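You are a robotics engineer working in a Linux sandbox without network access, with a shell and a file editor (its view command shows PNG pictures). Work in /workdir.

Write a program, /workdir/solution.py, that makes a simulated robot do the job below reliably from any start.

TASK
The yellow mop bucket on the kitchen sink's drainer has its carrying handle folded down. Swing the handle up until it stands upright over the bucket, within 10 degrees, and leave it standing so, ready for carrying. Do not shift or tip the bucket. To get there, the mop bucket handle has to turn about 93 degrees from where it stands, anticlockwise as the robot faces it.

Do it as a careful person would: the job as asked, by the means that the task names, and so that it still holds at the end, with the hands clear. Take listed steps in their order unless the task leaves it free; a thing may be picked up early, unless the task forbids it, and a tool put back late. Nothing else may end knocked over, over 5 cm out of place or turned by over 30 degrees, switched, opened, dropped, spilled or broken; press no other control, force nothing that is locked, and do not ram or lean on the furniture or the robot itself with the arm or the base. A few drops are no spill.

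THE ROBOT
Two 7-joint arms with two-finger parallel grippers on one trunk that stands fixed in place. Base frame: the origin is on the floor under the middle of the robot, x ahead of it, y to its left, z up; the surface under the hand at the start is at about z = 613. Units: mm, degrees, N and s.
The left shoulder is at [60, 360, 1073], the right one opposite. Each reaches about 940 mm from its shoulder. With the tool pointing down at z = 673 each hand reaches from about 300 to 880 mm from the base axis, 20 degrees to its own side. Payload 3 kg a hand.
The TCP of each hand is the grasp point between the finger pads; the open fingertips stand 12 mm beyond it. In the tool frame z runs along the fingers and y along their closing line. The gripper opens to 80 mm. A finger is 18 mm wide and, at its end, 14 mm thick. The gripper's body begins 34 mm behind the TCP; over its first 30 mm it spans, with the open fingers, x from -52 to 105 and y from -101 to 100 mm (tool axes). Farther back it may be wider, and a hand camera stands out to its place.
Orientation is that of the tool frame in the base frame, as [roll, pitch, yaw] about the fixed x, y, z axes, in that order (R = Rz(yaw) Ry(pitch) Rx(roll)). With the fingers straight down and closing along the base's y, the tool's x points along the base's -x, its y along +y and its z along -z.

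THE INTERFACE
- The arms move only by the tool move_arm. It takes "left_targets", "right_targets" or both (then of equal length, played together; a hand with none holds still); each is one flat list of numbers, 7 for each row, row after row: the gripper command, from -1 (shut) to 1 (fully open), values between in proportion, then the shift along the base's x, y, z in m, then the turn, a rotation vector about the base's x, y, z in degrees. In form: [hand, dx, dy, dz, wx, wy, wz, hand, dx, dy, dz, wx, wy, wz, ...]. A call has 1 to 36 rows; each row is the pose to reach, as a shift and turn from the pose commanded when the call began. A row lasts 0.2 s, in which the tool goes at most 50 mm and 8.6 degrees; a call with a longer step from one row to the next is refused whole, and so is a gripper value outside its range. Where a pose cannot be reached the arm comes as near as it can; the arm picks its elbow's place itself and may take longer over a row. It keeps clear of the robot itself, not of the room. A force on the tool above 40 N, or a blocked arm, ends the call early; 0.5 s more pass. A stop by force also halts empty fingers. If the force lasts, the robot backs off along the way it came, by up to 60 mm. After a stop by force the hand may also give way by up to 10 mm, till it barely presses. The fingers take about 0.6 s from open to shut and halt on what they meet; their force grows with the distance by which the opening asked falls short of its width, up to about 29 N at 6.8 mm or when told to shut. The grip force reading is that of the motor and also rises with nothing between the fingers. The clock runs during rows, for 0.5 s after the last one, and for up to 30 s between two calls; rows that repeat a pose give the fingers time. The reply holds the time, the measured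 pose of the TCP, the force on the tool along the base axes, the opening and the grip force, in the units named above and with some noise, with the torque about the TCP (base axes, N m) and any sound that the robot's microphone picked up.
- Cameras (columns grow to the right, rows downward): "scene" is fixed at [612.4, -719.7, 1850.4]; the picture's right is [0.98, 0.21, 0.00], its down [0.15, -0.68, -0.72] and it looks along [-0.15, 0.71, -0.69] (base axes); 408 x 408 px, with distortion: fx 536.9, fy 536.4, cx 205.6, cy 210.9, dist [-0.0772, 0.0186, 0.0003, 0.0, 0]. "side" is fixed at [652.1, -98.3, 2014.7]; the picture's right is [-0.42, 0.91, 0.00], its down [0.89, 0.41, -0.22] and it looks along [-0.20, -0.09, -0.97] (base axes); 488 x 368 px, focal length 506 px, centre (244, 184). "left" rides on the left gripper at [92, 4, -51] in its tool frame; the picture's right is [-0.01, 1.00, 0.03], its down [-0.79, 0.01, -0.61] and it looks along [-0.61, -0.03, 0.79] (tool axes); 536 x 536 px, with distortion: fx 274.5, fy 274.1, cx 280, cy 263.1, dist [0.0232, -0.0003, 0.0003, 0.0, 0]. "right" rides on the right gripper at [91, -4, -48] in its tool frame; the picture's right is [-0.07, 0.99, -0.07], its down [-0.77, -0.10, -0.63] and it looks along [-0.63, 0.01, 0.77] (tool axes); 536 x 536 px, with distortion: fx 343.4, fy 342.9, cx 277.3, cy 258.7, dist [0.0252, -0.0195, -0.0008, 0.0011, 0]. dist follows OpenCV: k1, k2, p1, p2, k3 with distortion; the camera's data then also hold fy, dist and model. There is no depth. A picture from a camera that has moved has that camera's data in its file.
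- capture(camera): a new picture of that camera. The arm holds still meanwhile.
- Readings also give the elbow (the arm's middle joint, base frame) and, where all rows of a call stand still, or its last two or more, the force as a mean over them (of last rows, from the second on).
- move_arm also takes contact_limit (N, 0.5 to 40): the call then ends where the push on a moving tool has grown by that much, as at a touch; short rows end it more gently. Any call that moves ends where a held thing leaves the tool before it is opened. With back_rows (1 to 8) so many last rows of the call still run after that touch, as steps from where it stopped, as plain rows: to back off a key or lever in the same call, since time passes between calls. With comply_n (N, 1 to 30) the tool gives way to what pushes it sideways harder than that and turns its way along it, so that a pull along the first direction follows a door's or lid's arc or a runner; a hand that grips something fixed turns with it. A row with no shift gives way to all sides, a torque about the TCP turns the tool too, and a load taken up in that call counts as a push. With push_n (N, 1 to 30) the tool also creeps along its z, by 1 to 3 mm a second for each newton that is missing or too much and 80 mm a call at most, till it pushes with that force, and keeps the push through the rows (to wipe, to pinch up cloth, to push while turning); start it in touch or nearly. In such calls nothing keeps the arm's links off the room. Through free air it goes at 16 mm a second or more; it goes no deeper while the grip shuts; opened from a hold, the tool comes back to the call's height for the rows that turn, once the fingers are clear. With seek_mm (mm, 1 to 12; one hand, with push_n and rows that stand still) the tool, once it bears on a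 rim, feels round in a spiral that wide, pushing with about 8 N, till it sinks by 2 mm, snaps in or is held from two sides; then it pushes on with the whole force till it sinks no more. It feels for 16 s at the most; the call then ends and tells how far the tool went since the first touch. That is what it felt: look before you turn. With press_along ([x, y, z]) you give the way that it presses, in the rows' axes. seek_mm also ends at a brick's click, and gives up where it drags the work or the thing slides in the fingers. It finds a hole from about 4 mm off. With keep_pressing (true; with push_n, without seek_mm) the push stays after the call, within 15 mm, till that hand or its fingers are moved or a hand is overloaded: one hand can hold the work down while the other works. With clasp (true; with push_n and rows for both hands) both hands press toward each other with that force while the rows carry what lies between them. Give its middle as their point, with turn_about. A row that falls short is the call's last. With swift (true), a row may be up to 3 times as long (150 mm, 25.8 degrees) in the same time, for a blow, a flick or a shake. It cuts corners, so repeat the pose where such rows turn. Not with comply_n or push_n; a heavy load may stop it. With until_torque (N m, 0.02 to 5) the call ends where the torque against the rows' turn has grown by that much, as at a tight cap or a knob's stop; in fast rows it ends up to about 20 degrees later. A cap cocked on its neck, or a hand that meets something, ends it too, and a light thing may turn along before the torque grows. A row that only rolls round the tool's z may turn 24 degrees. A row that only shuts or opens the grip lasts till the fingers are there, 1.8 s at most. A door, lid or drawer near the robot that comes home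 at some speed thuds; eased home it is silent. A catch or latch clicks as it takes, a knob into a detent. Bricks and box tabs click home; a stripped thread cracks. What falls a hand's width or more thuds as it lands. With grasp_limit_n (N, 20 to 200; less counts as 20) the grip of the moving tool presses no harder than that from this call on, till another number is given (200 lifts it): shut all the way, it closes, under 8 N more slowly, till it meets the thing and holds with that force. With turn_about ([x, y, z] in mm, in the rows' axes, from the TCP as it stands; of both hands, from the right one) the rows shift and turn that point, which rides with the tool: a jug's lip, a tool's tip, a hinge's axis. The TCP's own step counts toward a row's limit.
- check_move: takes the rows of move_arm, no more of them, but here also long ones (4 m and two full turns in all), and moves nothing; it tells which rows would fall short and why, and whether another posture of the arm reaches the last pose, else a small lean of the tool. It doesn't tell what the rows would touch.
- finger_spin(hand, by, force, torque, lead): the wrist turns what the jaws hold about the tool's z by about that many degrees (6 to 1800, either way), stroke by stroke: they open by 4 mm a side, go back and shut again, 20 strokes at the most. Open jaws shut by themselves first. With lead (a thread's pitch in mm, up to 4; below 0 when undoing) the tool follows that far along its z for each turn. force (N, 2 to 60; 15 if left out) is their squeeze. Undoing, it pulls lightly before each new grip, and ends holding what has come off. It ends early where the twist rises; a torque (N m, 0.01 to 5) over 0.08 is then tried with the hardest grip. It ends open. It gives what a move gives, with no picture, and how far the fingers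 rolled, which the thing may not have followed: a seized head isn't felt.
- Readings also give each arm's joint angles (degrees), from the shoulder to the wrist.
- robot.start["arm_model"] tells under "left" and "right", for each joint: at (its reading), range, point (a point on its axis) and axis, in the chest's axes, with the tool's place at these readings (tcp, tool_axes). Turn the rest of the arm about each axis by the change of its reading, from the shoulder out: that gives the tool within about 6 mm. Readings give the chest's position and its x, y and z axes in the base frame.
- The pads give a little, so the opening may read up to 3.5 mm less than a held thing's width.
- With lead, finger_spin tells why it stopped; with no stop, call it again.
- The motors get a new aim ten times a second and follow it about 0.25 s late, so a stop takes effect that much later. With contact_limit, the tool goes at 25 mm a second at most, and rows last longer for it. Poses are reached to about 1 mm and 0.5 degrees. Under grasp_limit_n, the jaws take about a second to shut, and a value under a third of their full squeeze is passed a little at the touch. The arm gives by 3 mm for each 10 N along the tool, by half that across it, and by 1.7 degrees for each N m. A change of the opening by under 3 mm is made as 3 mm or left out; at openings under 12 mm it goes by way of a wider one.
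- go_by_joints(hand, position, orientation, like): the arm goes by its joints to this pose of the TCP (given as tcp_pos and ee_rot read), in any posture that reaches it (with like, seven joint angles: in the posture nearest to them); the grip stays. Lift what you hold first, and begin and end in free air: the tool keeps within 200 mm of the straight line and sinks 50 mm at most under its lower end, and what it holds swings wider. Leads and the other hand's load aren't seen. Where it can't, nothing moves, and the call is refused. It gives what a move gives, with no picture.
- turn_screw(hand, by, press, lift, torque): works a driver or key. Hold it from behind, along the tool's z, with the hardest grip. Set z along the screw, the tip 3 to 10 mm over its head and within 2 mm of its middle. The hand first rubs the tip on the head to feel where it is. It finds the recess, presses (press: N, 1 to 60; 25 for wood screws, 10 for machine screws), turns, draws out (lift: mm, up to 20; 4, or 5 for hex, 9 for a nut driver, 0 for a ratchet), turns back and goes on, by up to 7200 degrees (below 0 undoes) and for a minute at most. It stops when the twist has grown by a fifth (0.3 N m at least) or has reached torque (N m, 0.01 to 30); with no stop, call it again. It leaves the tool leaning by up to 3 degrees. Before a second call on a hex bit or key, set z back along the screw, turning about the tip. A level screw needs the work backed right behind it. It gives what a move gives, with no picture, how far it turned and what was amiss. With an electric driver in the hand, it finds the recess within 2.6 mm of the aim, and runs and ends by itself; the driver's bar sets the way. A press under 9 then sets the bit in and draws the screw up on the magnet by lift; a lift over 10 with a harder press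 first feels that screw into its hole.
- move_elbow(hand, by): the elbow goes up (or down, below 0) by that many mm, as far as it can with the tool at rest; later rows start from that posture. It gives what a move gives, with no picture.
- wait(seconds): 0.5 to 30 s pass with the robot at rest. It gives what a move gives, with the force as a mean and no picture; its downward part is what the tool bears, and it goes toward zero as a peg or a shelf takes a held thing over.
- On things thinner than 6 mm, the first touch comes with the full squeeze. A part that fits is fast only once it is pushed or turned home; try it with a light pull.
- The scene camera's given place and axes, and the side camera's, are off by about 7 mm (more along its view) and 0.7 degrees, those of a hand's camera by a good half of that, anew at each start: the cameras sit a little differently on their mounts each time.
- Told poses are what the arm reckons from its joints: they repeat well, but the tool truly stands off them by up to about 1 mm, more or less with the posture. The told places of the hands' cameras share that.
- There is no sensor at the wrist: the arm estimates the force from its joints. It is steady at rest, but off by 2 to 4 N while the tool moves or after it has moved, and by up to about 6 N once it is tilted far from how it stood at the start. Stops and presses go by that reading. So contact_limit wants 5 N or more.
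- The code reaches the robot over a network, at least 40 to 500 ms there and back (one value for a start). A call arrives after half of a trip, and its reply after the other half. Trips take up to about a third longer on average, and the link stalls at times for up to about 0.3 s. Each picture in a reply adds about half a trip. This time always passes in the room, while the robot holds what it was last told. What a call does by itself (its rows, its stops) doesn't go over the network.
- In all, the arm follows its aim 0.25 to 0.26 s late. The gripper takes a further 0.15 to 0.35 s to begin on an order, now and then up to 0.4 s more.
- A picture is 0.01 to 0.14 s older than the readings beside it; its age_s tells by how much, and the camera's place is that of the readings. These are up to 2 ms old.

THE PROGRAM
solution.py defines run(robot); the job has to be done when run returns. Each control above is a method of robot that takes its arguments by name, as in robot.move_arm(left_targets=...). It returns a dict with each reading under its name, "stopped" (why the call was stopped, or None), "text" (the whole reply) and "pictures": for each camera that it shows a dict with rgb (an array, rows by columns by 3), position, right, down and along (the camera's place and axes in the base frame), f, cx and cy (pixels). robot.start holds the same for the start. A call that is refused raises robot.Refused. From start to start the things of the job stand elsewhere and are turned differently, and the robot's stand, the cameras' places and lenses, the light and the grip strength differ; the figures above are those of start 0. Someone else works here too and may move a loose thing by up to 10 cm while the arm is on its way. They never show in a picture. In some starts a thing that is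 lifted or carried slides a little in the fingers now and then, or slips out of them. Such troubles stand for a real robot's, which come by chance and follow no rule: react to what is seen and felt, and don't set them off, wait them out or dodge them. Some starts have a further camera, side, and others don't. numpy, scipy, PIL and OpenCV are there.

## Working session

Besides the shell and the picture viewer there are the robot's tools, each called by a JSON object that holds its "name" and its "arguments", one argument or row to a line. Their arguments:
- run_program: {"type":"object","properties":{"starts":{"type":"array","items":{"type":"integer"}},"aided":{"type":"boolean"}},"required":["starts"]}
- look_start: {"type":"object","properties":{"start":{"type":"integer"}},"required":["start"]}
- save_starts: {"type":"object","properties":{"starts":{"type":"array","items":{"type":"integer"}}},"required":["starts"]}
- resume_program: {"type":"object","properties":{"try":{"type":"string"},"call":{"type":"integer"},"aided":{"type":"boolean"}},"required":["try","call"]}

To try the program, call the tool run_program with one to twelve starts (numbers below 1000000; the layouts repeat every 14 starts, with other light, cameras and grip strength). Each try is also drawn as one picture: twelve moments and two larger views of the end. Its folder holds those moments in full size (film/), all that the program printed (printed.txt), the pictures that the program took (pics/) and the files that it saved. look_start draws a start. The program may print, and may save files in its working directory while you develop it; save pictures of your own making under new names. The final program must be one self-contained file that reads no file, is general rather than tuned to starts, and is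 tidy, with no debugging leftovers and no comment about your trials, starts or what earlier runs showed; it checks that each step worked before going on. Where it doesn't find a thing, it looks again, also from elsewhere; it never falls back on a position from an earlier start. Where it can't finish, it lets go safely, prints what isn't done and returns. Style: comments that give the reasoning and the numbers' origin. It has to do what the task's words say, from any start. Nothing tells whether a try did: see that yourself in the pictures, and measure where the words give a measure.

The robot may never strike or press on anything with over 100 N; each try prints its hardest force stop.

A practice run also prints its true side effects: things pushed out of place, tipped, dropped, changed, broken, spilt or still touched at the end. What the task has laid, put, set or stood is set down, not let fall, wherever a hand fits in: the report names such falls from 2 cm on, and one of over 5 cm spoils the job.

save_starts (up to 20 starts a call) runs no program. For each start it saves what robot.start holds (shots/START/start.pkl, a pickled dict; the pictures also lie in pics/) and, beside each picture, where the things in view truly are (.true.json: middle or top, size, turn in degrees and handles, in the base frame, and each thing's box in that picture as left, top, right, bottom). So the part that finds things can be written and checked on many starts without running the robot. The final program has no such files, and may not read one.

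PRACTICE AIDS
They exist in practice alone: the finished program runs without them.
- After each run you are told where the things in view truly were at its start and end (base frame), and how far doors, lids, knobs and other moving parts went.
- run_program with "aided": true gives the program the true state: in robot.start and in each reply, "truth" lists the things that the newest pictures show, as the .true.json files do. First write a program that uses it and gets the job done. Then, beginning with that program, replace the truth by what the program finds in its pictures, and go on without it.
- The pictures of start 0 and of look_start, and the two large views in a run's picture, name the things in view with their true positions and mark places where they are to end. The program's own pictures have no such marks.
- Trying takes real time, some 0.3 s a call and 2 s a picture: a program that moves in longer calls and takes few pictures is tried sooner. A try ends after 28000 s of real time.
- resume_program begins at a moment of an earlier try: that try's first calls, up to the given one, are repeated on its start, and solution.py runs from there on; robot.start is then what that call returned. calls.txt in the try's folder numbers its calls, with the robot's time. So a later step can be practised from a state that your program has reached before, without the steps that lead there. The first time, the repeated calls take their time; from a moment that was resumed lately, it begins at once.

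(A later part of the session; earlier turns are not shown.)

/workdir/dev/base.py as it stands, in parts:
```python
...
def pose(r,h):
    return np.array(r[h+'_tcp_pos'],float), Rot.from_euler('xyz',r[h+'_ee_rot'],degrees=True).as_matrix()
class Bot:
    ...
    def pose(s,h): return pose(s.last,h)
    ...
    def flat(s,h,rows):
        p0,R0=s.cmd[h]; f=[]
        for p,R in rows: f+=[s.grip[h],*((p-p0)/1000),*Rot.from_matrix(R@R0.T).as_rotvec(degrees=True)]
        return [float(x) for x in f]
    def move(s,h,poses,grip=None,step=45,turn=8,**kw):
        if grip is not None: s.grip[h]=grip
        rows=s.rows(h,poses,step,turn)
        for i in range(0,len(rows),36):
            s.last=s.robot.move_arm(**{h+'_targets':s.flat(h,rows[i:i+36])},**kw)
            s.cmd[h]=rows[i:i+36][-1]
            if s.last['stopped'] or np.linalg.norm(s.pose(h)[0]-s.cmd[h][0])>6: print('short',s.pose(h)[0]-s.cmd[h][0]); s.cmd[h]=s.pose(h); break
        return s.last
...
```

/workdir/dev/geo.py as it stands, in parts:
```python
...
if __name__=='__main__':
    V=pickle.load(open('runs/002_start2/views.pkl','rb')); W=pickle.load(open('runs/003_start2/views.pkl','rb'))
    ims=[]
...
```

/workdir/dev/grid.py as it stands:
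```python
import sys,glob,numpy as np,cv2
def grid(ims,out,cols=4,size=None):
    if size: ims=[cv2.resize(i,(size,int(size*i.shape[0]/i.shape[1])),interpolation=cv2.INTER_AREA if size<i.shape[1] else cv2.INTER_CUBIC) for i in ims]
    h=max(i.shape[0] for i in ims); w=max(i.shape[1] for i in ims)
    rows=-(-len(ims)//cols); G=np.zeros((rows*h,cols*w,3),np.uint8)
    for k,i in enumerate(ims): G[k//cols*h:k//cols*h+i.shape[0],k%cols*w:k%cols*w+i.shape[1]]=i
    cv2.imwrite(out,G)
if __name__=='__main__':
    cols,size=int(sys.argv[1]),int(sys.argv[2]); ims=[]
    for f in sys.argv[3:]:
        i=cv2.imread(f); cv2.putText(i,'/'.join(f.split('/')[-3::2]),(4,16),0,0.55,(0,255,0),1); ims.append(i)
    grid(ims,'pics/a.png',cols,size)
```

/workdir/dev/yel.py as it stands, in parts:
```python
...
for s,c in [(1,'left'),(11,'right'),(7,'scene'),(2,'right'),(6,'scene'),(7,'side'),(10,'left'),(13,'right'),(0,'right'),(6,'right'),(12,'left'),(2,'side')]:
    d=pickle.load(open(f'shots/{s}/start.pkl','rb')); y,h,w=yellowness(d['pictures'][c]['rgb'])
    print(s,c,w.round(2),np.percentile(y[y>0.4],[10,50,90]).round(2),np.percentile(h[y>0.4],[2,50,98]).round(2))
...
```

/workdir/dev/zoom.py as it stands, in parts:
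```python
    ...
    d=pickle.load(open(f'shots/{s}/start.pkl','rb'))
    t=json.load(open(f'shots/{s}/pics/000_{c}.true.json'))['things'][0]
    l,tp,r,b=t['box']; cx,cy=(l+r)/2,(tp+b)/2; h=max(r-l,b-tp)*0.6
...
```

```bash
cd /workdir && cat > dev/vis0.py <<'E'
import numpy as np, cv2
from scipy.spatial.transform import Rotation as Rot
from scipy import ndimage
SH=dict(bf=104.,af=143.,bt=129.,at=178.,br=135.,ar=185.5,zr0=5.,zr1=15.,rw=6.,ch=1.5,fr=4.,
        wa=68.,wr=108.,wz=43.,wl=4.,wr1=102.,wr2=66.,wz2=-85.,
        ta=52.,tw=25.,tu=132.,tz=37.,te=186.,
        sb=142.,sa=192.,sw=8.,swa=5.,st=2.5,sx=0.)
def tube(V,wrap=True):
    n,m=V.shape[:2]; I=np.arange(n*m).reshape(n,m)
    q=np.stack([I,np.roll(I,-1,0),np.roll(I,(-1,-1),(0,1)),np.roll(I,-1,1)],-1)
    return V.reshape(-1,3),(q if wrap else q[:-1]).reshape(-1,4)
def lathe(prof,n,a0=0):
    t=np.linspace(0,2*np.pi,n,endpoint=False)[:,None]; b,a,z=np.array(prof).T
    return tube(np.stack([b*np.cos(t),a0+a*np.sin(t),z+0*t],-1))
def box(lo,hi):
    V=np.array([[(hi if k>>i&1 else lo)[i] for i in range(3)] for k in range(8)],float)
    return V,np.array([[0,2,3,1],[4,5,7,6],[0,1,5,4],[2,6,7,3],[0,4,6,2],[1,3,7,5]])
def parts(S):
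    g=type('S',(),S)
    wall=np.linspace([g.bf,g.af,-243+g.fr],[g.bt,g.at,g.zr0],9)
    prof=[(1,1,-243),(g.bf-g.fr,g.af-g.fr,-243),*wall,(g.br,g.ar,g.zr0),(g.br,g.ar,g.zr1-g.ch),(g.br-g.ch,g.ar-g.ch*1.37,g.zr1),(g.br-g.rw,g.ar-g.rw*1.37,g.zr1),(g.bf-4,g.af-4,-235),(1,1,-235)]
    cone=np.linspace([g.wr2,g.wr2,g.wz2],[g.wr1,g.wr1,g.wz-g.wl],5)
    wp=[(1,1,g.wz2),*cone,(g.wr,g.wr,g.wz-g.wl),(g.wr,g.wr,g.wz),(1,1,g.wz)]
    t=np.linspace(-np.pi/2,np.pi/2,61)[:,None]; side=np.array([1,1,-1,-1]); up=np.array([-1,1,1,-1])
    e=1+g.sx/150*np.sin(2*t)**2
    strap=np.stack([(g.sb+side*g.sw)*np.cos(t)*e,(g.sa+side*g.swa)*np.sin(t)*e,up*g.st+0*t],-1)
    return [(lathe(prof,72),0),(lathe(wp,48,g.wa),1),(box([100,g.ta-g.tw,14],[g.tu,g.ta+g.tw,g.tz]),1),(box([-g.tu,g.ta-g.tw,14],[-100,g.ta+g.tw,g.tz]),1),(box([-g.tw,165,14],[g.tw,g.te,g.tz]),1),(tube(strap,False),2)]
class Mesh:
    def __init__(s,S):
        V=[];Q=[];L=[];n=0
        for (v,q),l in parts(S): V.append(v);Q.append(q+n);L+=[l]*len(v);n+=len(v)
        s.V=np.vstack(V);s.Q=np.vstack(Q);s.L=np.array(L)
        own={(a,b):f for f,q in enumerate(s.Q.tolist()) for a,b in zip(q,q[1:]+q[:1])}
        s.E=np.array([(a,b,f,own[b,a]) for (a,b),f in own.items() if (b,a) in own])
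def verts(S): return np.vstack([v for (v,q),l in parts(S)])
def place(V,L,b):
    V=V.copy(); V[L==2]=V[L==2]@Rot.from_euler('y',-b[5],degrees=True).as_matrix().T
    return b[:3]+b[4]*V@Rot.from_euler('z',b[3],degrees=True).as_matrix().T
class View:
    def __init__(s,name,c,white=None):
        s.name=name;s.c=c;s.R=np.array([c['right'],c['down'],c['along']],float).T;s.p=np.array(c['position'],float)
        im=cv2.GaussianBlur(c['rgb'].astype(np.float32),(0,0),0.6)+3
        if white is None:
            top=im.max(2); g=im[(im.min(2)>0.65*top)&(top>40)&(top<245)]
            white=np.median(g/g.mean(1,keepdims=True),0)
        s.white=white; r,g,b=(im/white).transpose(2,0,1)
        s.chroma=np.minimum(r,g)-b; s.yellow=s.chroma/(np.minimum(r,g)+4); s.im=im/white
    def local(s,X,e): return ((X-s.p)@s.R-e[:3])@Rot.from_rotvec(e[3:],degrees=True).as_matrix()
    def pix(s,X):
        c=s.c;x=X[...,0]/X[...,2];y=X[...,1]/X[...,2]
        k1,k2,p1,p2,k3=c.get('dist',np.zeros(5)); r=x*x+y*y; g=1+r*(k1+r*(k2+r*k3))
        return np.stack([c['cx']+c['f']*(x*g+2*p1*x*y+p2*(r+2*x*x)),c['cy']+c.get('fy',c['f'])*(y*g+p1*(r+2*y*y)+2*p2*x*y)],-1)-0.5
def contour(M,v,b,e):
    X=v.local(place(M.V,M.L,b),e); q=X[M.Q]
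    front=np.einsum('ij,ij->i',np.cross(q[:,2]-q[:,0],q[:,3]-q[:,1]),q.mean(1))<0
    E=M.E[front[M.E[:,2]]&~front[M.E[:,3]]][:,:2]
    mid=X[E].mean(1); ok=(mid[:,2]>20)&(np.linalg.norm(mid[:,:2],axis=1)<1.4*mid[:,2]); E=E[ok];mid=mid[ok]
    px=v.pix(mid); h,w=v.yellow.shape; ok=(px>4).all(1)&(px<[w-5,h-5]).all(1); E=E[ok];mid=mid[ok]
    n=np.cross(X[E[:,0]],X[E[:,1]])*[1,1,0]; n/=np.linalg.norm(n,axis=1,keepdims=True)+1e-12
    T=np.vstack([M.Q[front][:,[0,1,2]],M.Q[front][:,[0,2,3]]]); t=X[T]
    cof=np.cross(np.roll(t,-1,1),np.roll(t,-2,1)); det=np.einsum('ij,ij->i',cof[:,0],t[:,0]); inv=(cof/(det[:,None,None]-1e-9)).astype(np.float32).transpose(1,2,0)
    def cast(r):
        k=r.astype(np.float32)@inv; near=np.where(k.min(0)>=0,k.sum(0),0); i=near.argmax(1); near=near.max(1)
        return (near>0)&(M.L[T[i,0]]==0),near
    ray=mid/mid[:,2:]; f=v.c['f']; mine=M.L[E[:,0]]==0
    y,near=cast(ray+0.2*n/f); ok=(y!=mine)&(near*mid[:,2]<1)
    E,ray,n,mine=E[ok],ray[ok],n[ok],mine[ok]
    ok=(cast(ray+2.5*n/f)[0]!=mine)&(cast(ray-2.5*n/f)[0]==mine)
    return E[ok],(n[:,:2]*np.where(mine,1,-1)[:,None])[ok]
MODE='chroma'
def match(v,px,n,reach):
    d=np.arange(-reach-3,reach+3.01,0.5); P=px[:,None]+d[:,None]*n[:,None]
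    samp=lambda im: ndimage.map_coordinates(im,[P[...,1],P[...,0]],order=1,mode='nearest')
    y=samp(v.yellow); drop=np.zeros_like(y); drop[:,6:-6]=np.minimum(y[:,3:-9],0.5)-np.maximum(y[:,9:-3],0)
    peak=(drop>0.13)&(drop>=ndimage.maximum_filter1d(drop,7,axis=1))
    i=np.argmax(peak*drop/(1+(d/reach)**2*2),1); ok=peak.any(1)
    g=-ndimage.gaussian_filter1d(samp(v.chroma) if MODE=='chroma' else y,1.0,axis=1,order=1)
    w=np.maximum(g,0)**3*(np.abs(d-d[i,None])<=2.5)
    return px+((w*d).sum(1)/(w.sum(1)+1e-12))[:,None]*n,ok&(w.sum(1)>0)
def draw(M,v,b,e,size=620,reach=4):
    E,n=contour(M,v,b,e); X=v.local(place(M.V,M.L,b),e); px=v.pix(X[E].mean(1)); q,ok=match(v,px,n,reach)
    m=(px.min(0)+px.max(0))/2; k=size/np.ptp(px,axis=0).max()/1.12
    A=np.array([[k,0,size/2-k*m[0]],[0,k,size/2-k*m[1]]]); im=cv2.warpAffine(v.c['rgb'][:,:,::-1],A,(size,size),flags=cv2.INTER_CUBIC)
    T=lambda p: tuple(np.round(A@[*p,1]).astype(int).tolist())
    for p,r,o in zip(px,q,ok):
        if o: cv2.line(im,T(p),T(p+(r-p)*5),(0,255,0),1)
        cv2.circle(im,T(p),1,(255,0,0) if o else (0,0,255),-1)
    return im
E
cat > dev/calib.py <<'E'
import sys,pickle,json,glob,time; sys.path.insert(0,'dev')
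import vis0
from vis0 import *
from grid import grid
import scipy.sparse as sp, scipy.sparse.linalg as sl
def tb(t):
    P=np.array(t['pivot']);d=np.array(t['handles'][0])-P; a=t['axis']
    y1=np.arctan2(d[1],d[0]); y2=np.arctan2(-a[0],a[1]); y=y1+0.5*np.angle(np.exp(1j*(y2-y1))) if t['now']>60 else y2
    return np.array([*P,np.degrees(y),np.linalg.norm(d)/141.8,90-t['now']])
def load(s):
    d=pickle.load(open(f'shots/{s}/start.pkl','rb'))
    t=[x for c in d['pictures'] for x in json.load(open(f'shots/{s}/pics/000_{c}.true.json'))['things'] if 'handle' in x['name']][0]
    return d,tb(t)
def bundle(sets,S,free,reaches):
    for reach in reaches:
        M=Mesh(S); dV=[verts({**S,k:S[k]+0.1}) for k in free]; nf=len(free)
        H=np.eye(nf)*0.05; G=np.zeros(nf); keep=[]; allr=[]
        for st in sets:
            names=sorted(st['e']); n=6+6*len(names); J=[];R=[]
            for v in st['views']:
                b=st['b'];e=st['e'][v.name]; E,nn=contour(M,v,b,e)
                if len(E)<5: continue
                L=M.L[E[:,0]]; V0=M.V[E].mean(1)
                f=lambda V,b,e:(v.pix(v.local(place(V,L,b),e))*nn).sum(1)
                q,ok=match(v,v.pix(v.local(place(V0,L,b),e)),nn,reach); f0=f(V0,b,e); r=(q*nn).sum(1)-f0
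                j=np.zeros((len(r),nf+n))
                for k in range(nf): j[:,k]=(f(dV[k][E].mean(1),b,e)-f0)/0.1
                o=nf+6+6*names.index(v.name)
                for k in range(6):
                    d=np.eye(6)[k]*1e-3; j[:,nf+k]=(f(V0,b+d,e)-f0)/1e-3; j[:,o+k]=(f(V0,b,e+d)-f0)/1e-3
                w=ok/np.sqrt(1+(r/(reach/5))**2)/1.0; J.append(j*w[:,None]);R.append(r*w); allr+=list(r[ok])
            sig=np.r_[.4,.4,.4,.2,.003,.2,np.concatenate([[3,3,3,.3,.3,.3] if c in('left','right') else [5,5,8,.5,.5,.5] for c in names])]
            J.append(np.hstack([np.zeros((n,nf)),np.diag(1/sig)]));R.append(np.r_[st['t']-st['b'],-np.concatenate([st['e'][c] for c in names])]/sig)
            J=np.vstack(J);R=np.concatenate(R);A=J.T@J;g=J.T@R;Ci=np.linalg.inv(A[nf:,nf:]);B=A[:nf,nf:]
            H+=A[:nf,:nf]-B@Ci@B.T;G+=g[:nf]-B@Ci@g[nf:];keep.append((Ci,B,g[nf:],names))
        ds=np.linalg.solve(H,G)
        for k,d in zip(free,ds): S[k]+=float(np.clip(d,-4,4))
        for st,(Ci,B,g,names) in zip(sets,keep):
            d=Ci@(g-B.T@ds); st['b']=st['b']+d[:6]
            for i,c in enumerate(names): st['e'][c]=st['e'][c]+d[6+6*i:12+6*i]
        print(reach,len(allr),np.median(np.abs(allr)).round(3),np.median(allr).round(3),flush=True)
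    print({k:round(v,1) for k,v in S.items()})
if __name__=='__main__':
    sets=[]
    for s in range(28):
        d,b=load(s); views=[View(c,p) for c,p in d['pictures'].items()]
        if s==2:
            views+=[View('right',v['pictures']['right']) for v in pickle.load(open('runs/002_start2/views.pkl','rb'))[1:]+pickle.load(open('runs/003_start2/views.pkl','rb'))[:2]]
        sets.append(dict(views=views,b=b.copy(),t=b,e={c:np.zeros(6) for c in d['pictures']}))
    S=dict(SH); bundle(sets,S,[k for k in S if k not in('wl','ch','fr','wz2')],[10,8,6,4,4,3,3])
    pickle.dump((S,[(s['b'],s['e']) for s in sets]),open('dev/shape.pkl','wb'))
    for c in ['left','right','scene','side']:
        e=np.array([s['e'][c] for s in sets]); print(c,e.mean(0).round(2),e.std(0).round(2))
    M=Mesh(S); st=sets[2]
    ims=[draw(M,st['views'][i],st['b'],st['e']['right']) for i in [4,7,9,10,13,14]]+[draw(M,sets[s]['views'][i],sets[s]['b'],sets[s]['e'][sets[s]['views'][i].name]) for s,i in [(3,2),(12,2),(6,0)]]
    grid(ims,'pics/a.png',3)
E
time python3 dev/calib.py
```

```text
10 12544 2.917 0.817
8 12956 0.489 0.178
6 13288 0.279 0.079
4 13304 0.195 0.002
4 13315 0.186 -0.003
3 13273 0.183 -0.006
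3 13281 0.181 -0.004
{'bf': 113.6, 'af': 153.7, 'bt': 129.7, 'at': 175.4, 'br': 137.4, 'ar': 185.3, 'zr0': 14.6, 'zr1': 21.8, 'rw': 6.4, 'ch': 1.5, 'fr': 4.0, 'wa': 64.2, 'wr': 110.4, 'wz': 45.1, 'wl': 4.0, 'wr1': 102.6, 'wr2': 63.3, 'wz2': -85.0, 'ta': 64.0, 'tw': 24.3, 'tu': 128.1, 'tz': 42.2, 'te': 185.2, 'sb': 139.9, 'sa': 191.4, 'sw': 8.1, 'swa': 8.2, 'st': 2.1, 'sx': -0.1}
left [-0.4   1.53 -0.25 -0.12 -0.04 -0.08] [1.66 2.21 3.25 0.22 0.19 0.16]
right [ 0.34  0.85 -0.36 -0.1   0.08 -0.01] [1.91 2.11 4.07 0.24 0.19 0.21]
scene [-0.97 -0.74 -0.3   0.03 -0.06  0.01] [2.53 2.07 7.58 0.27 0.34 0.31]
side [ 0.38 -0.    2.32  0.05 -0.03  0.04] [1.47 1.54 4.01 0.21 0.21 0.17]
real	0m12.587s
user	0m19.405s
sys	0m0.863s
```

View /workdir/pics/a.png

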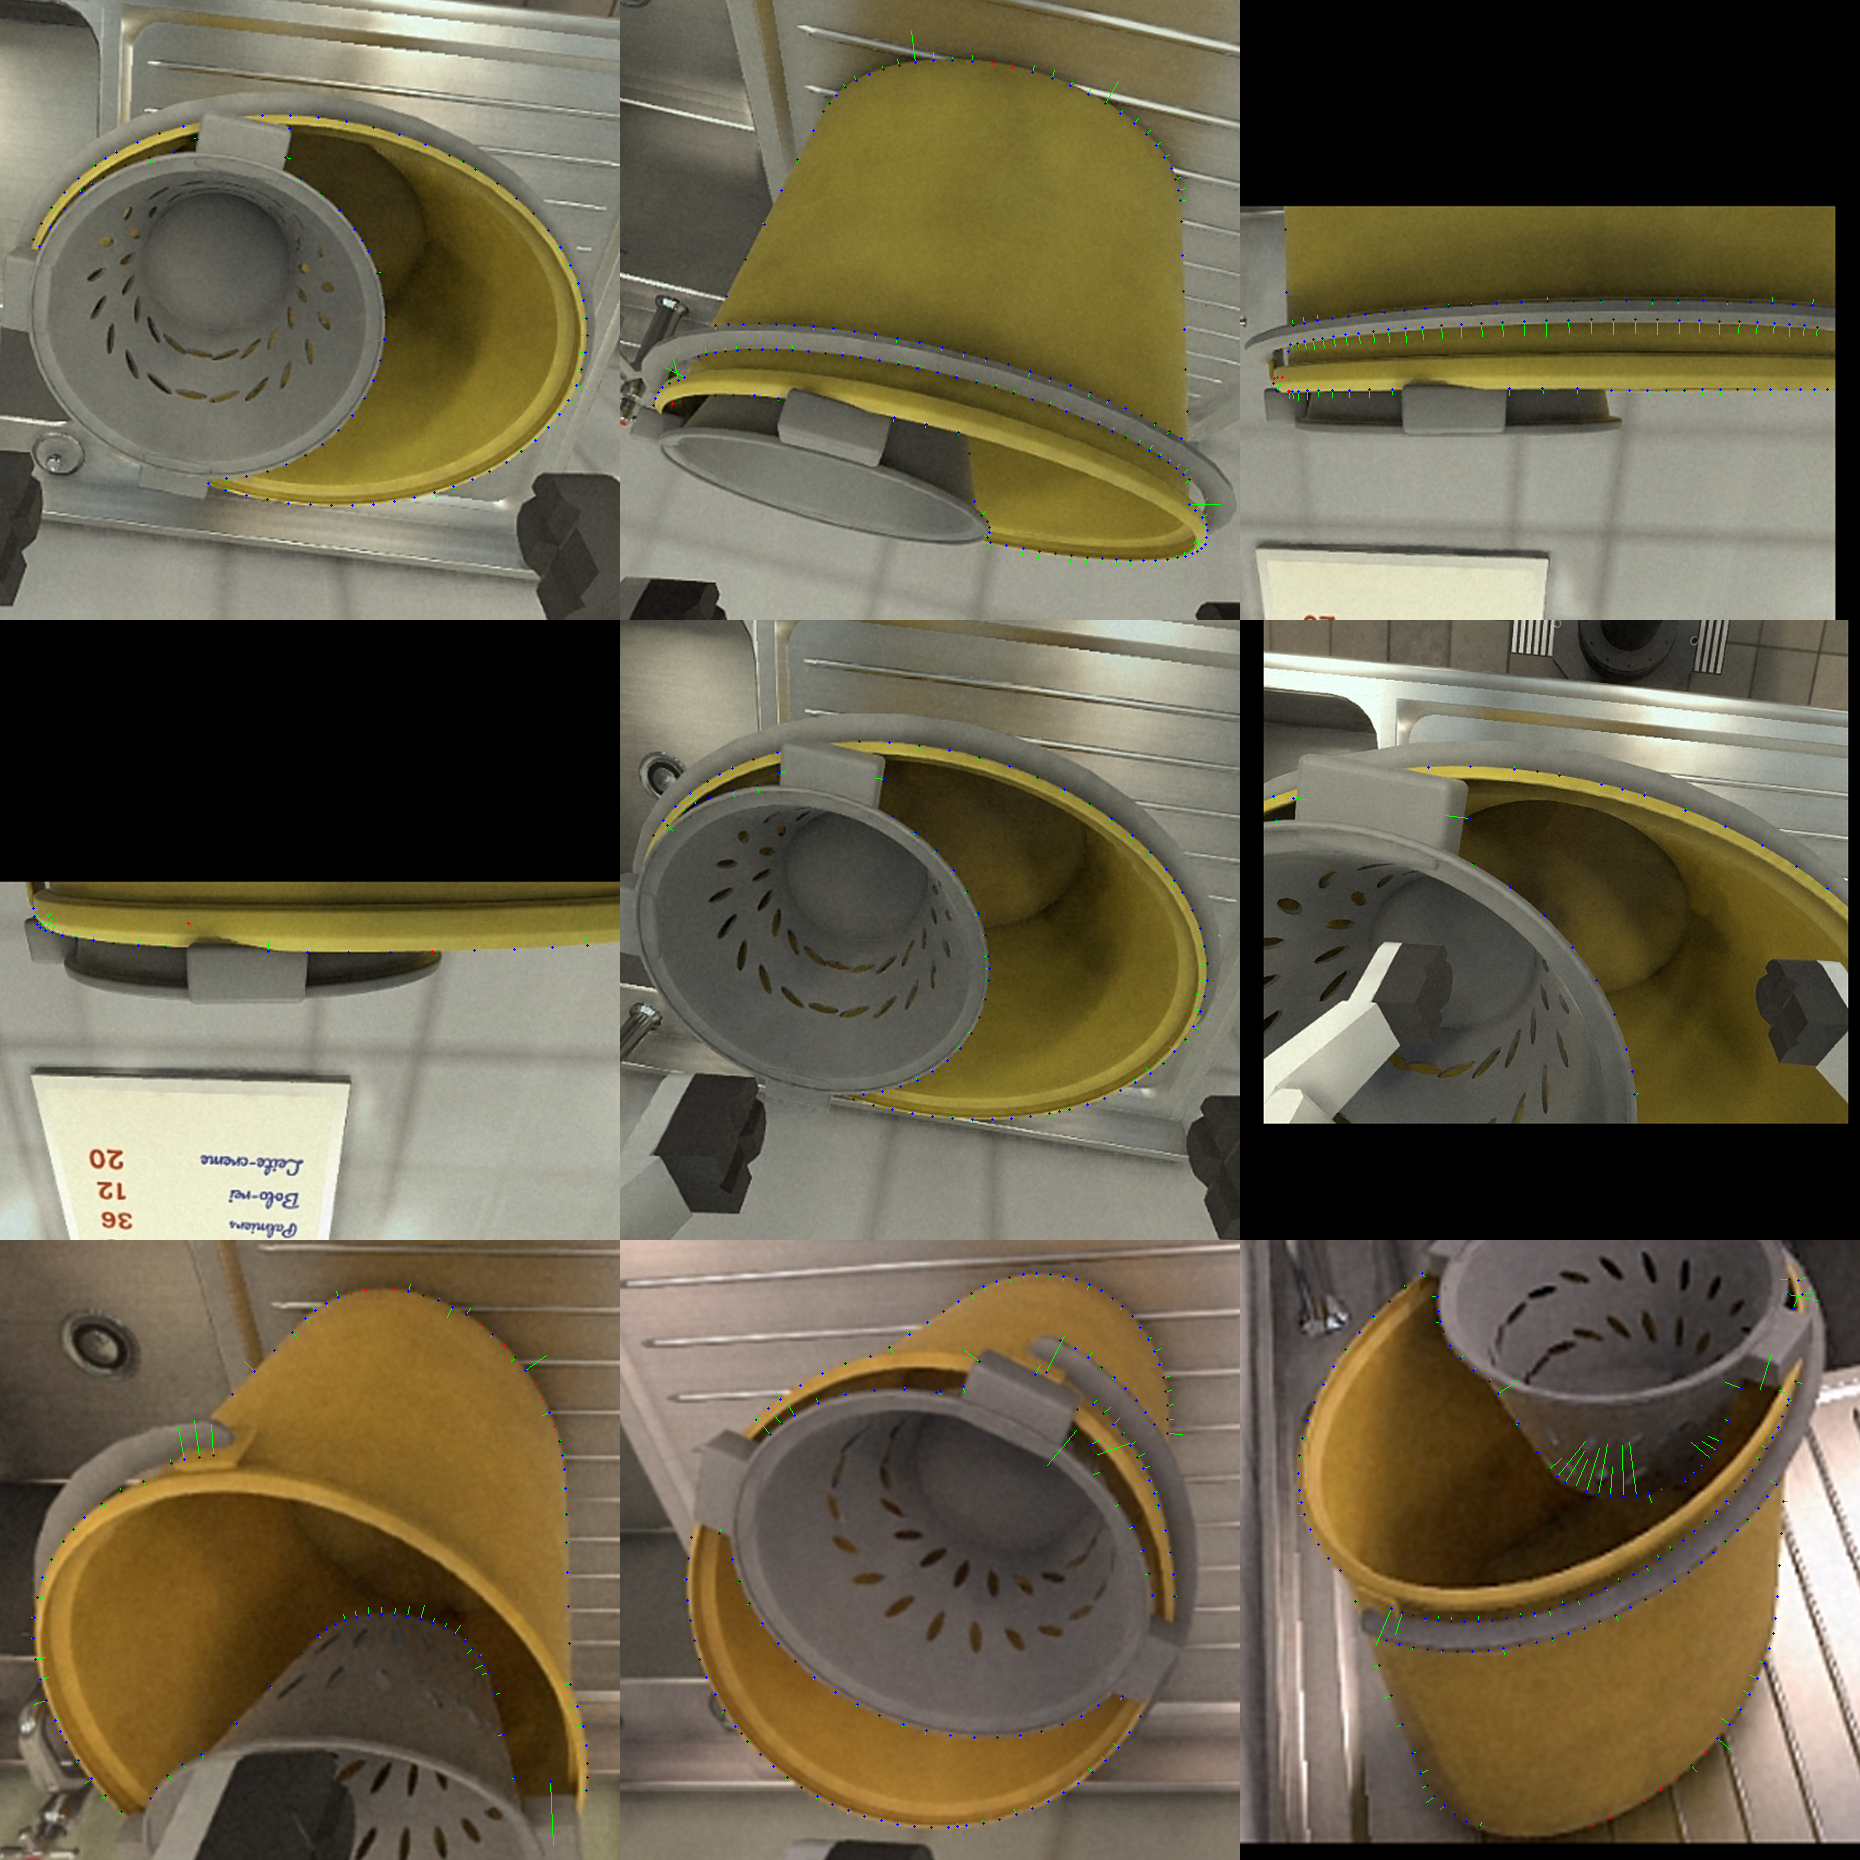

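```bash
cd /workdir && cat > dev/map.py <<'E'
from calib import *
ims=[]
xs=np.arange(1250,250,-3.);ys=np.arange(600,-800,-3.)
for s in range(14):
    d,b=load(s); z=b[2]-243*b[4]
    G=np.stack([*np.meshgrid(xs,ys,indexing='ij'),np.full((len(xs),len(ys)),z)],-1); im=np.zeros(G.shape,np.uint8)
    for c in ['left','right','side']:
        v=View(c,d['pictures'][c]); X=v.local(G,np.zeros(6)); p=v.pix(X).astype(np.float32)
        w=cv2.remap(v.c['rgb'][:,:,::-1],p[...,0],p[...,1],cv2.INTER_NEAREST); m=(w.max(2)>0)&(X[...,2]>0.5*np.linalg.norm(X,axis=2)); im[m]=w[m]
    for x in range(400,1300,200): r=int((1250-x)/3); im[r]=(0,255,0); cv2.putText(im,str(x),(2,r-2),0,0.4,(0,255,0))
    im[:,200]=(0,255,0)
    M=Mesh(SH)
    for p in place(M.V,M.L,b)[M.L==2]: cv2.circle(im,(int((600-p[1])/3),int((1250-p[0])/3)),1,(0,0,255))
    cv2.putText(im,f'{s} z={z:.0f}',(330,320),0,0.6,(0,255,255),2); ims.append(im)
grid(ims,'pics/a.png',4)
for s in range(40):
    d,b=load(s); print(s,b.round(2),end=' | ' if s%2==0 else '\n')
E
python3 dev/map.py | sed 's/  */ /g' | sed -n '1,2p' ; python3 - <<'E'
import sys; sys.path.insert(0,'/workdir/dev')
from calib import *
np.set_printoptions(suppress=True)
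for s in range(14): print(s,load(s)[1].round(2),(load(s+14)[1]-load(s)[1]).round(1), (load(s+28)[1]-load(s)[1]).round(1) if s<12 else '')
E
```

```text
0 [ 6.6800e+02 -1.6400e+02 1.1200e+03 -1.3241e+02 9.3000e-01 -3.0000e+00] | 1 [ 7.630e+02 -6.800e+01 1.129e+03 -8.137e+01 9.900e-01 -3.000e+00]
2 [ 5.9000e+02 -1.6900e+02 1.1410e+03 1.6902e+02 1.0000e+00 -3.0000e+00] | 3 [ 6.360e+02 -2.640e+02 1.159e+03 -9.066e+01 1.080e+00 -3.000e+00]
0 [ 668.   -164.   1120.   -132.41    0.93   -3.  ] [0. 0. 0. 0. 0. 0.] [0. 0. 0. 0. 0. 0.]
1 [ 763.    -68.   1129.    -81.37    0.99   -3.  ] [ 0. -1.  0.  0.  0.  0.] [0. 0. 0. 0. 0. 0.]
2 [ 590.   -169.   1141.    169.02    1.     -3.  ] [0. 0. 0. 0. 0. 0.] [0. 0. 0. 0. 0. 0.]
3 [ 636.   -264.   1159.    -90.66    1.08   -3.  ] [0. 0. 0. 0. 0. 0.] [0. 0. 0. 0. 0. 0.]
4 [ 584.   -152.   1121.   -138.07    0.96   -3.  ] [ 0.   0.   0.  -0.2  0.   0. ] [ 0.   0.   0.  -0.2  0.   0. ]
5 [ 654.     91.   1154.     44.52    1.03   -3.  ] [0. 0. 0. 0. 0. 0.] [0. 0. 0. 0. 0. 0.]
6 [ 767.    -97.   1154.    136.14    1.09   -3.  ] [0. 0. 0. 0. 0. 0.] [0. 0. 0. 0. 0. 0.]
7 [ 765.     80.   1146.   -130.51    1.01   -3.  ] [ 0.   0.   0.  -0.1 -0.   0. ] [0. 0. 0. 0. 0. 0.]
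8 [ 579.    -51.   1133.    180.      0.94   -3.  ] [0. 0. 0. 0. 0. 0.] [0. 0. 0. 0. 0. 0.]
9 [ 659.     17.   1155.    144.06    1.06   -3.  ] [ 0.   0.   0.  -0.2  0.   0. ] [ 0.   0.   0.  -0.2  0.   0. ]
10 [ 707.     75.   1134.    121.58    1.02   -3.  ] [0. 0. 0. 0. 0. 0.] [0. 0. 0. 0. 0. 0.]
11 [ 660.   -152.   1127.    -80.1     0.94   -3.  ] [0. 0. 0. 0. 0. 0.] [0. 0. 0. 0. 0. 0.]
12 [ 624.     54.   1117.     62.09    0.94   -3.  ] [0. 0. 0. 0. 0. 0.] 
13 [ 577.   -187.   1150.     25.14    1.02   -3.  ] [0. 0. 0. 0. 0. 0.] 
```

View /workdir/pics/a.png

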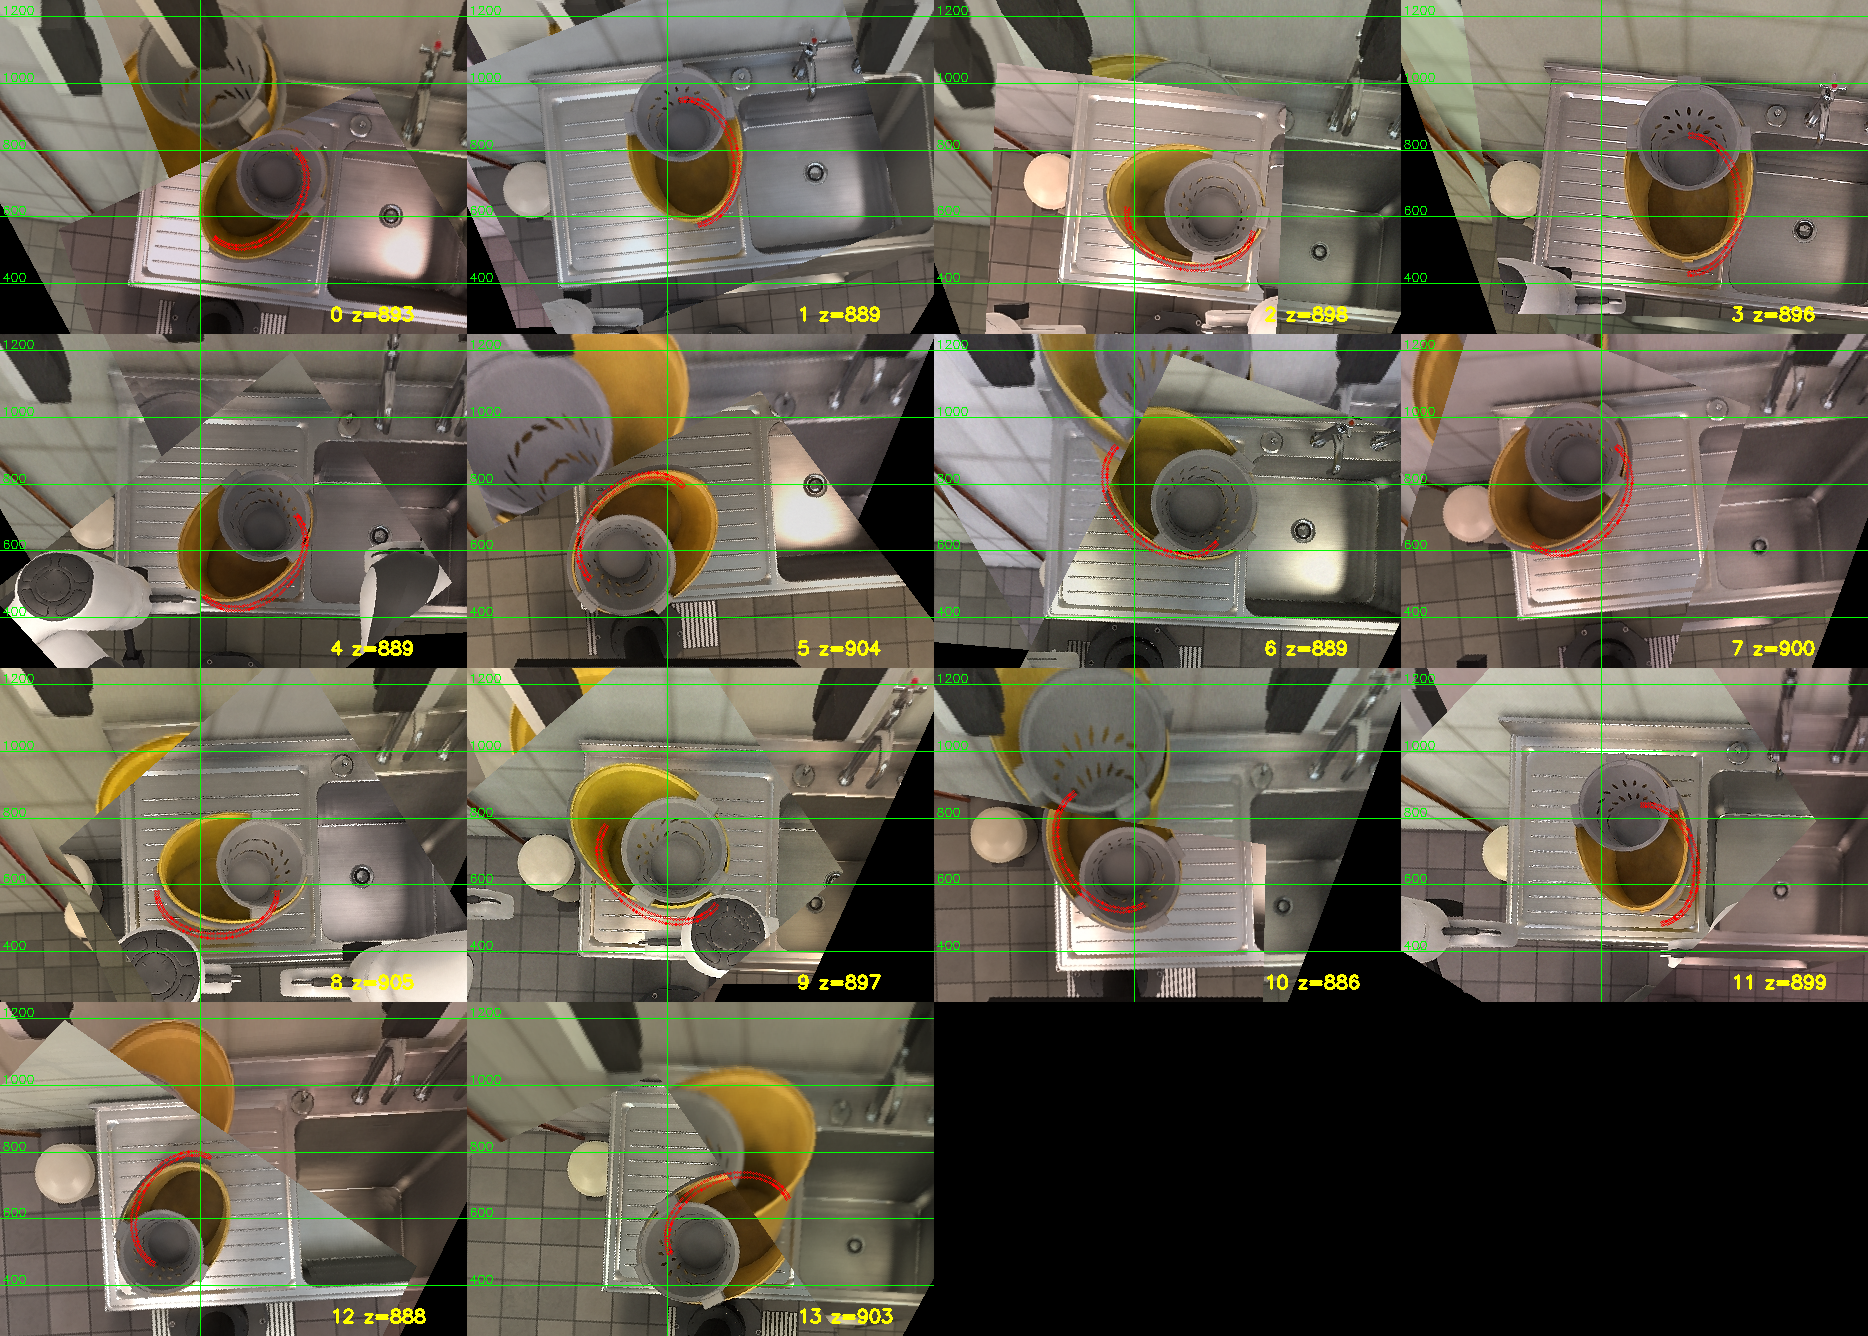

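```bash
cd /workdir && cat > dev/arm0.py <<'E'
import numpy as np
from scipy.spatial.transform import Rotation as Rot
def rot(axis,deg): return Rot.from_euler(axis,deg,degrees=True).as_matrix()
class Arm:
    def __init__(s,start,hand):
        m=start['arm_model'][hand]; C=np.array(start['chest axes']).T; c=np.array(start['chest position'])
        s.hand=hand; s.at=np.radians(m['at']); s.lo,s.hi=np.radians(m['range']).T
        s.pt=np.array(m['point'])@C.T+c; ax=np.array(m['axis'])@C.T; s.ax=ax/np.linalg.norm(ax,axis=1,keepdims=True)
        s.tcp=C@m['tcp']+c; s.R=Rot.from_matrix(C@np.array(m['tool_axes']).T).as_matrix()
    def fk(s,q):
        R=np.broadcast_to(np.eye(3),(len(q),3,3)); p=np.broadcast_to(s.pt[0],(len(q),3)); P=[];A=[]
        link=np.diff(np.vstack([s.pt,s.tcp]),axis=0)
        for j in range(7):
            P.append(p);A.append(R@s.ax[j]); R=R@Rot.from_rotvec(np.outer(q[:,j]-s.at[j],s.ax[j])).as_matrix(); p=p+R@link[j]
        return p,R@s.R,np.stack(P,1),np.stack(A,1)
    def ik(s,q,p,R,steps,relax=0.):
        for k in range(steps+1):
            p0,R0,P,A=s.fk(q); e=np.hstack([(p-p0)/300,Rot.from_matrix(R@R0.transpose(0,2,1)).as_rotvec()])
            if k==steps: return q,np.linalg.norm(e,axis=1)<0.004
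            J=np.concatenate([np.cross(A,p0[:,None]-P)/300,A],2); Jt=J.transpose(0,2,1)
            z=-(relax if k<steps-3 else 0)*((2*q-s.lo-s.hi)/(s.hi-s.lo))**3
            d=z+(J@np.linalg.solve(Jt@J+0.002*np.eye(6),e[...,None]-Jt@z[...,None]))[...,0]
            q=np.clip(q+d*np.minimum(1,0.5/(np.abs(d).max(1,keepdims=True)+1e-9)),s.lo,s.hi)
    def slack(s,q):
        lo=s.lo.copy(); lo[3]=np.radians(27)
        return np.degrees(np.minimum(q-lo,s.hi-q).min(-1))
HAND=np.array([[x,y,z] for x in(-52,-25,0,35,70,105) for y in((-101,-50,0,50,101) if -30<x<40 else(-25,25)) for z in(-34,-85)],float)
def bucket_gap(b,X):
    L=(X-b[:3])@rot('z',b[3]); ax=b[4]*np.array([148,200.]); r=np.linalg.norm(L[...,:2]/ax,axis=-1)+1e-9
    side=(r-1)*r/(np.linalg.norm(L[...,:2]/ax**2,axis=-1)+1e-9); top=L[...,2]-45*b[4]
    return np.where((side>0)&(top>0),np.hypot(side,top),np.maximum(side,top))
def gaps(arm,q,b):
    p,R,P,A=arm.fk(q); H=p[:,None]+HAND@R.transpose(0,2,1)
    B=np.stack([P[:,2],P[:,3],P[:,3]*.67+P[:,4]*.33,P[:,3]*.33+P[:,4]*.67,P[:,4],P[:,6],p-130*R[:,:,2]],1); rad=np.array([90,100,80,110,110,80,70.])
    X=np.concatenate([H,B],1); r=np.r_[np.zeros(len(HAND)),rad]
    return (bucket_gap(b,X)-r).min(1),(X[...,0]+r).max(1),(X[...,2]-r).min(1)-(b[2]-243*b[4]),(np.hypot(X[...,0]+40,X[...,1])-r).min(1)
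def pinch(b,th,t,psi,flip,back=0.,overlap=7.5):
    t=np.radians(t); n=np.array([np.cos(t)/148,np.sin(t)/199.6,0]); n/=np.linalg.norm(n)
    z=-rot('z',psi)@n; y=np.array([0,0,flip*1.]); tip=b[4]*np.array([148*np.cos(t),199.6*np.sin(t),0])-n*(overlap-9*abs(np.sin(np.radians(psi))))
    F=rot('z',b[3])@rot('y',-th)
    return b[:3]+F@(tip-(12+back)*z),F@np.array([np.cross(y,z),y,z]).T
def plan(arms,b,qnow,psis=(-15,0,15)):
    out=[]; rng=np.random.default_rng(0)
    for h,arm in arms.items():
        G=[(t,psi,f) for t in(-60,-52,-45,-37,-30,-20,-10,0,8,36,45,52,60) for psi in psis for f in(1,-1)]; K=6
        way=[(b[5],70)]+[(th,0) for th in np.linspace(b[5],90,8)]+[(90,30)]
        W=[[pinch(b,th,*g,back) for g in G] for th,back in way]
        q=np.clip(qnow[h]+rng.normal(size=(len(G)*K,7))*[.7,.5,.9,.2,1,.5,1.3],arm.lo,arm.hi); ok=True; Q=[]
        for i,w in enumerate(W):
            q,o=arm.ik(q,np.repeat([x[0] for x in w],K,0),np.repeat([x[1] for x in w],K,0),30 if i==0 else 5,0.3 if i==0 else 0.1); ok=ok&o; Q.append(q)
        Q=np.array(Q); sl=arm.slack(Q).min(0); g=[x.reshape(len(Q),-1) for x in gaps(arm,Q.reshape(-1,7),b)]
        gb,far,low,col=g[0].min(0),g[1].max(0),g[2].min(0),g[3].min(0); jump=np.degrees(np.abs(np.diff(Q,axis=0)).max((0,2)))
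        for i in np.flatnonzero(ok&(gb>8)&(far<900)&(low>20)&(sl>3)&(jump<40)&(col>50)):
            t,psi,f=G[i//K]
            cost=30*(1/np.cos(np.radians(t))-1)+abs(psi)*0.7+max(0,25-sl[i])*1.5+max(0,jump[i]-15)*0.7+max(0,far[i]-820)*0.2+np.abs(Q[0,i]-qnow[h]).sum()
            out.append(dict(cost=round(cost,1),h=h,g=G[i//K],sl=round(sl[i]),gb=round(gb[i]),far=round(far[i]),low=round(low[i]),col=round(col[i]),jump=round(jump[i]),Q=Q[:,i]))
    return sorted(out,key=lambda d:d['cost'])
E
cat > dev/tplan.py <<'E'
from calib import *
from arm0 import *
for s in range(14):
    d,b=load(s); arms={h:Arm(d,h) for h in('left','right')}; t0=time.time()
    P=plan(arms,b,{h:a.at for h,a in arms.items()})
    print(s,len(P),round(time.time()-t0,1),end=' ')
    for p in P[:1]: print({k:v for k,v in p.items() if k not in('Q','cost')},np.degrees(p['Q'][0]).round().astype(int),np.degrees(p['Q'][-1]).round().astype(int))
E
python3 dev/tplan.py | tr -d "'" | sed 's/  */ /g'
```

```text
0 103 0.4 {h: left, g: (-30, 0, 1), sl: 54, gb: 18, far: 673, low: 112, col: 156, jump: 15} [ 54 39 28 86 -102 110 30] [ 1 16 47 81 -14 65 5]
1 102 0.4 {h: right, g: (-20, 0, 1), sl: 37, gb: 19, far: 785, low: 123, col: 266, jump: 16} [ -4 26 -11 101 92 100 -36] [ 33 19 -11 64 0 83 15]
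2 60 0.4 {h: right, g: (-10, 0, -1), sl: 19, gb: 20, far: 703, low: 126, col: 108, jump: 22} [ 42 -21 26 155 -89 82 46] [ 38 15 -17 61 -2 108 -58]
3 154 0.4 {h: right, g: (0, 0, 1), sl: 30, gb: 20, far: 716, low: 145, col: 301, jump: 15} [-36 31 1 89 74 121 -33] [ 0 15 13 57 -4 109 12]
4 123 0.4 {h: left, g: (-20, 0, 1), sl: 50, gb: 19, far: 625, low: 116, col: 78, jump: 15} [ 81 36 0 86 -83 107 32] [40 11 4 77 0 77 -4]
5 80 0.4 {h: left, g: (36, 0, -1), sl: 52, gb: 16, far: 788, low: 135, col: 256, jump: 11} [-18 37 0 79 76 122 -28] [ 4 -20 9 113 20 63 -38]
6 43 0.4 {h: right, g: (36, 0, -1), sl: 31, gb: 16, far: 754, low: 149, col: 201, jump: 23} [ 49 -10 1 143 -109 74 45] [ 50 -1 -39 92 17 66 -39]
7 54 0.4 {h: left, g: (-20, 0, 1), sl: 29, gb: 19, far: 789, low: 129, col: 236, jump: 15} [ 16 25 48 110 -104 107 35] [-15 28 53 56 -20 90 -12]
8 75 0.4 {h: right, g: (-10, 0, -1), sl: 21, gb: 20, far: 680, low: 112, col: 87, jump: 26} [ 53 -14 20 150 -96 82 48] [ 43 25 -13 48 -1 111 -58]
9 49 0.4 {h: right, g: (36, 0, -1), sl: 29, gb: 16, far: 670, low: 143, col: 117, jump: 20} [ 47 -13 20 145 -100 77 44] [ 53 -12 -27 103 9 62 -31]
10 79 0.4 {h: right, g: (36, 0, -1), sl: 67, gb: 16, far: 661, low: 133, col: 151, jump: 18} [ 60 30 13 95 -91 104 33] [24 -1 10 98 -2 55 4]
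11 152 0.4 {h: right, g: (0, 0, 1), sl: 27, gb: 21, far: 794, low: 112, col: 278, jump: 13} [-14 39 -9 80 81 121 -32] [ 26 22 -10 54 4 104 7]
12 106 0.4 {h: left, g: (8, 0, -1), sl: 49, gb: 20, far: 812, low: 112, col: 270, jump: 14} [-15 43 7 76 73 117 -30] [21 8 9 77 -1 89 1]
13 74 0.4 {h: left, g: (45, 0, -1), sl: 57, gb: 15, far: 789, low: 133, col: 261, jump: 14} [ 20 36 -17 84 90 115 -28] [ 51 -11 -12 112 18 47 -34]
```

```bash
cd /workdir && cat > dev/e2.py <<'E'
def tb(t):
    P=np.array(t['pivot']);d=np.array(t['handles'][0])-P; a=t['axis']
    y1=np.arctan2(d[1],d[0]); y2=np.arctan2(-a[0],a[1]); y=y1+0.5*np.angle(np.exp(1j*(y2-y1))) if t['now']>60 else y2
    return np.array([*P,np.degrees(y),np.linalg.norm(d)/141.8,90-t['now']])
def run(robot):
    B=Bot(robot); T=lambda r:[x for x in r['truth'] if 'handle' in x['name']][0]
    b=tb(T(robot.start)); arms={h:Arm(robot.start,h) for h in('left','right')}
    P=plan(arms,b,{h:a.at for h,a in arms.items()})[0]; h=P['h']; g=P['g']; o='left' if h=='right' else 'right'; arm=arms[h]
    print(h,g)
    def say(tag):
        r=B.last; t=T(r)
        print(tag,r['time'],'err',np.round(B.pose(h)[0]-B.cmd[h][0],1),'F',r[h+'_ft_force'],'w',r[h+'_grip_width'],r[h+'_gripper_force'],'q',np.round(r[h+'_joint angles']).astype(int),t['pivot'],t['axis'][:2],t['now'],r['stopped'] or '',[l for l in r['text'].split('\n') if 'sound' in l or 'heard' in l] or '')
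    B.move(o,[(np.array([330,450 if o=='left' else -450,1420.]),B.cmd[o][1])])
    p,R=pinch(b,b[5],*g,100); p=p+[0,0,120]; q,ok=arm.ik(P['Q'][:1],p[None],R[None],15)
    path=np.linspace(arm.at,q[0],20); print('gap',gaps(arm,path,b)[0].min(),ok)
    B.last=robot.go_by_joints(hand=h,position=p.tolist(),orientation=Rot.from_matrix(R).as_euler('xyz',degrees=True).tolist(),like=np.degrees(q[0]).tolist()); B.cmd[h]=(p,R); say('joints'); print(np.degrees(q).round(), B.last['text'].split('\n')[0],B.last['text'].split('\n')[-1])
    B.move(h,[pinch(b,b[5],*g,100),pinch(b,b[5],*g,25)],grip=-0.5,step=25); say('pre')
    robot.capture(camera=h)
    sw=[pinch(b,th,*g) for th in np.linspace(b[5],90,32)]
    print(robot.check_move(**{h+'_targets':B.flat(h,sw)})['text'])
    B.move(h,[sw[0]],step=4); say('in')
    B.move(h,[sw[0]]*2,grip=-1); say('shut')
    robot.capture(camera=h)
    for i,j in[(1,4),(4,8),(8,16),(16,26),(26,32)]:
        B.move(h,sw[i:j]); say(f'swing {93-3*(j-1)}')
    robot.capture(camera=h)
    B.move(h,[sw[-1]]*2,grip=0); say('open')
    B.move(h,[pinch(b,90,*g,35)],step=10); say('back')
    B.last=robot.wait(seconds=5); say('wait')
E
cat dev/base.py dev/arm0.py dev/e2.py > solution.py
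```

```text
(no output)
```

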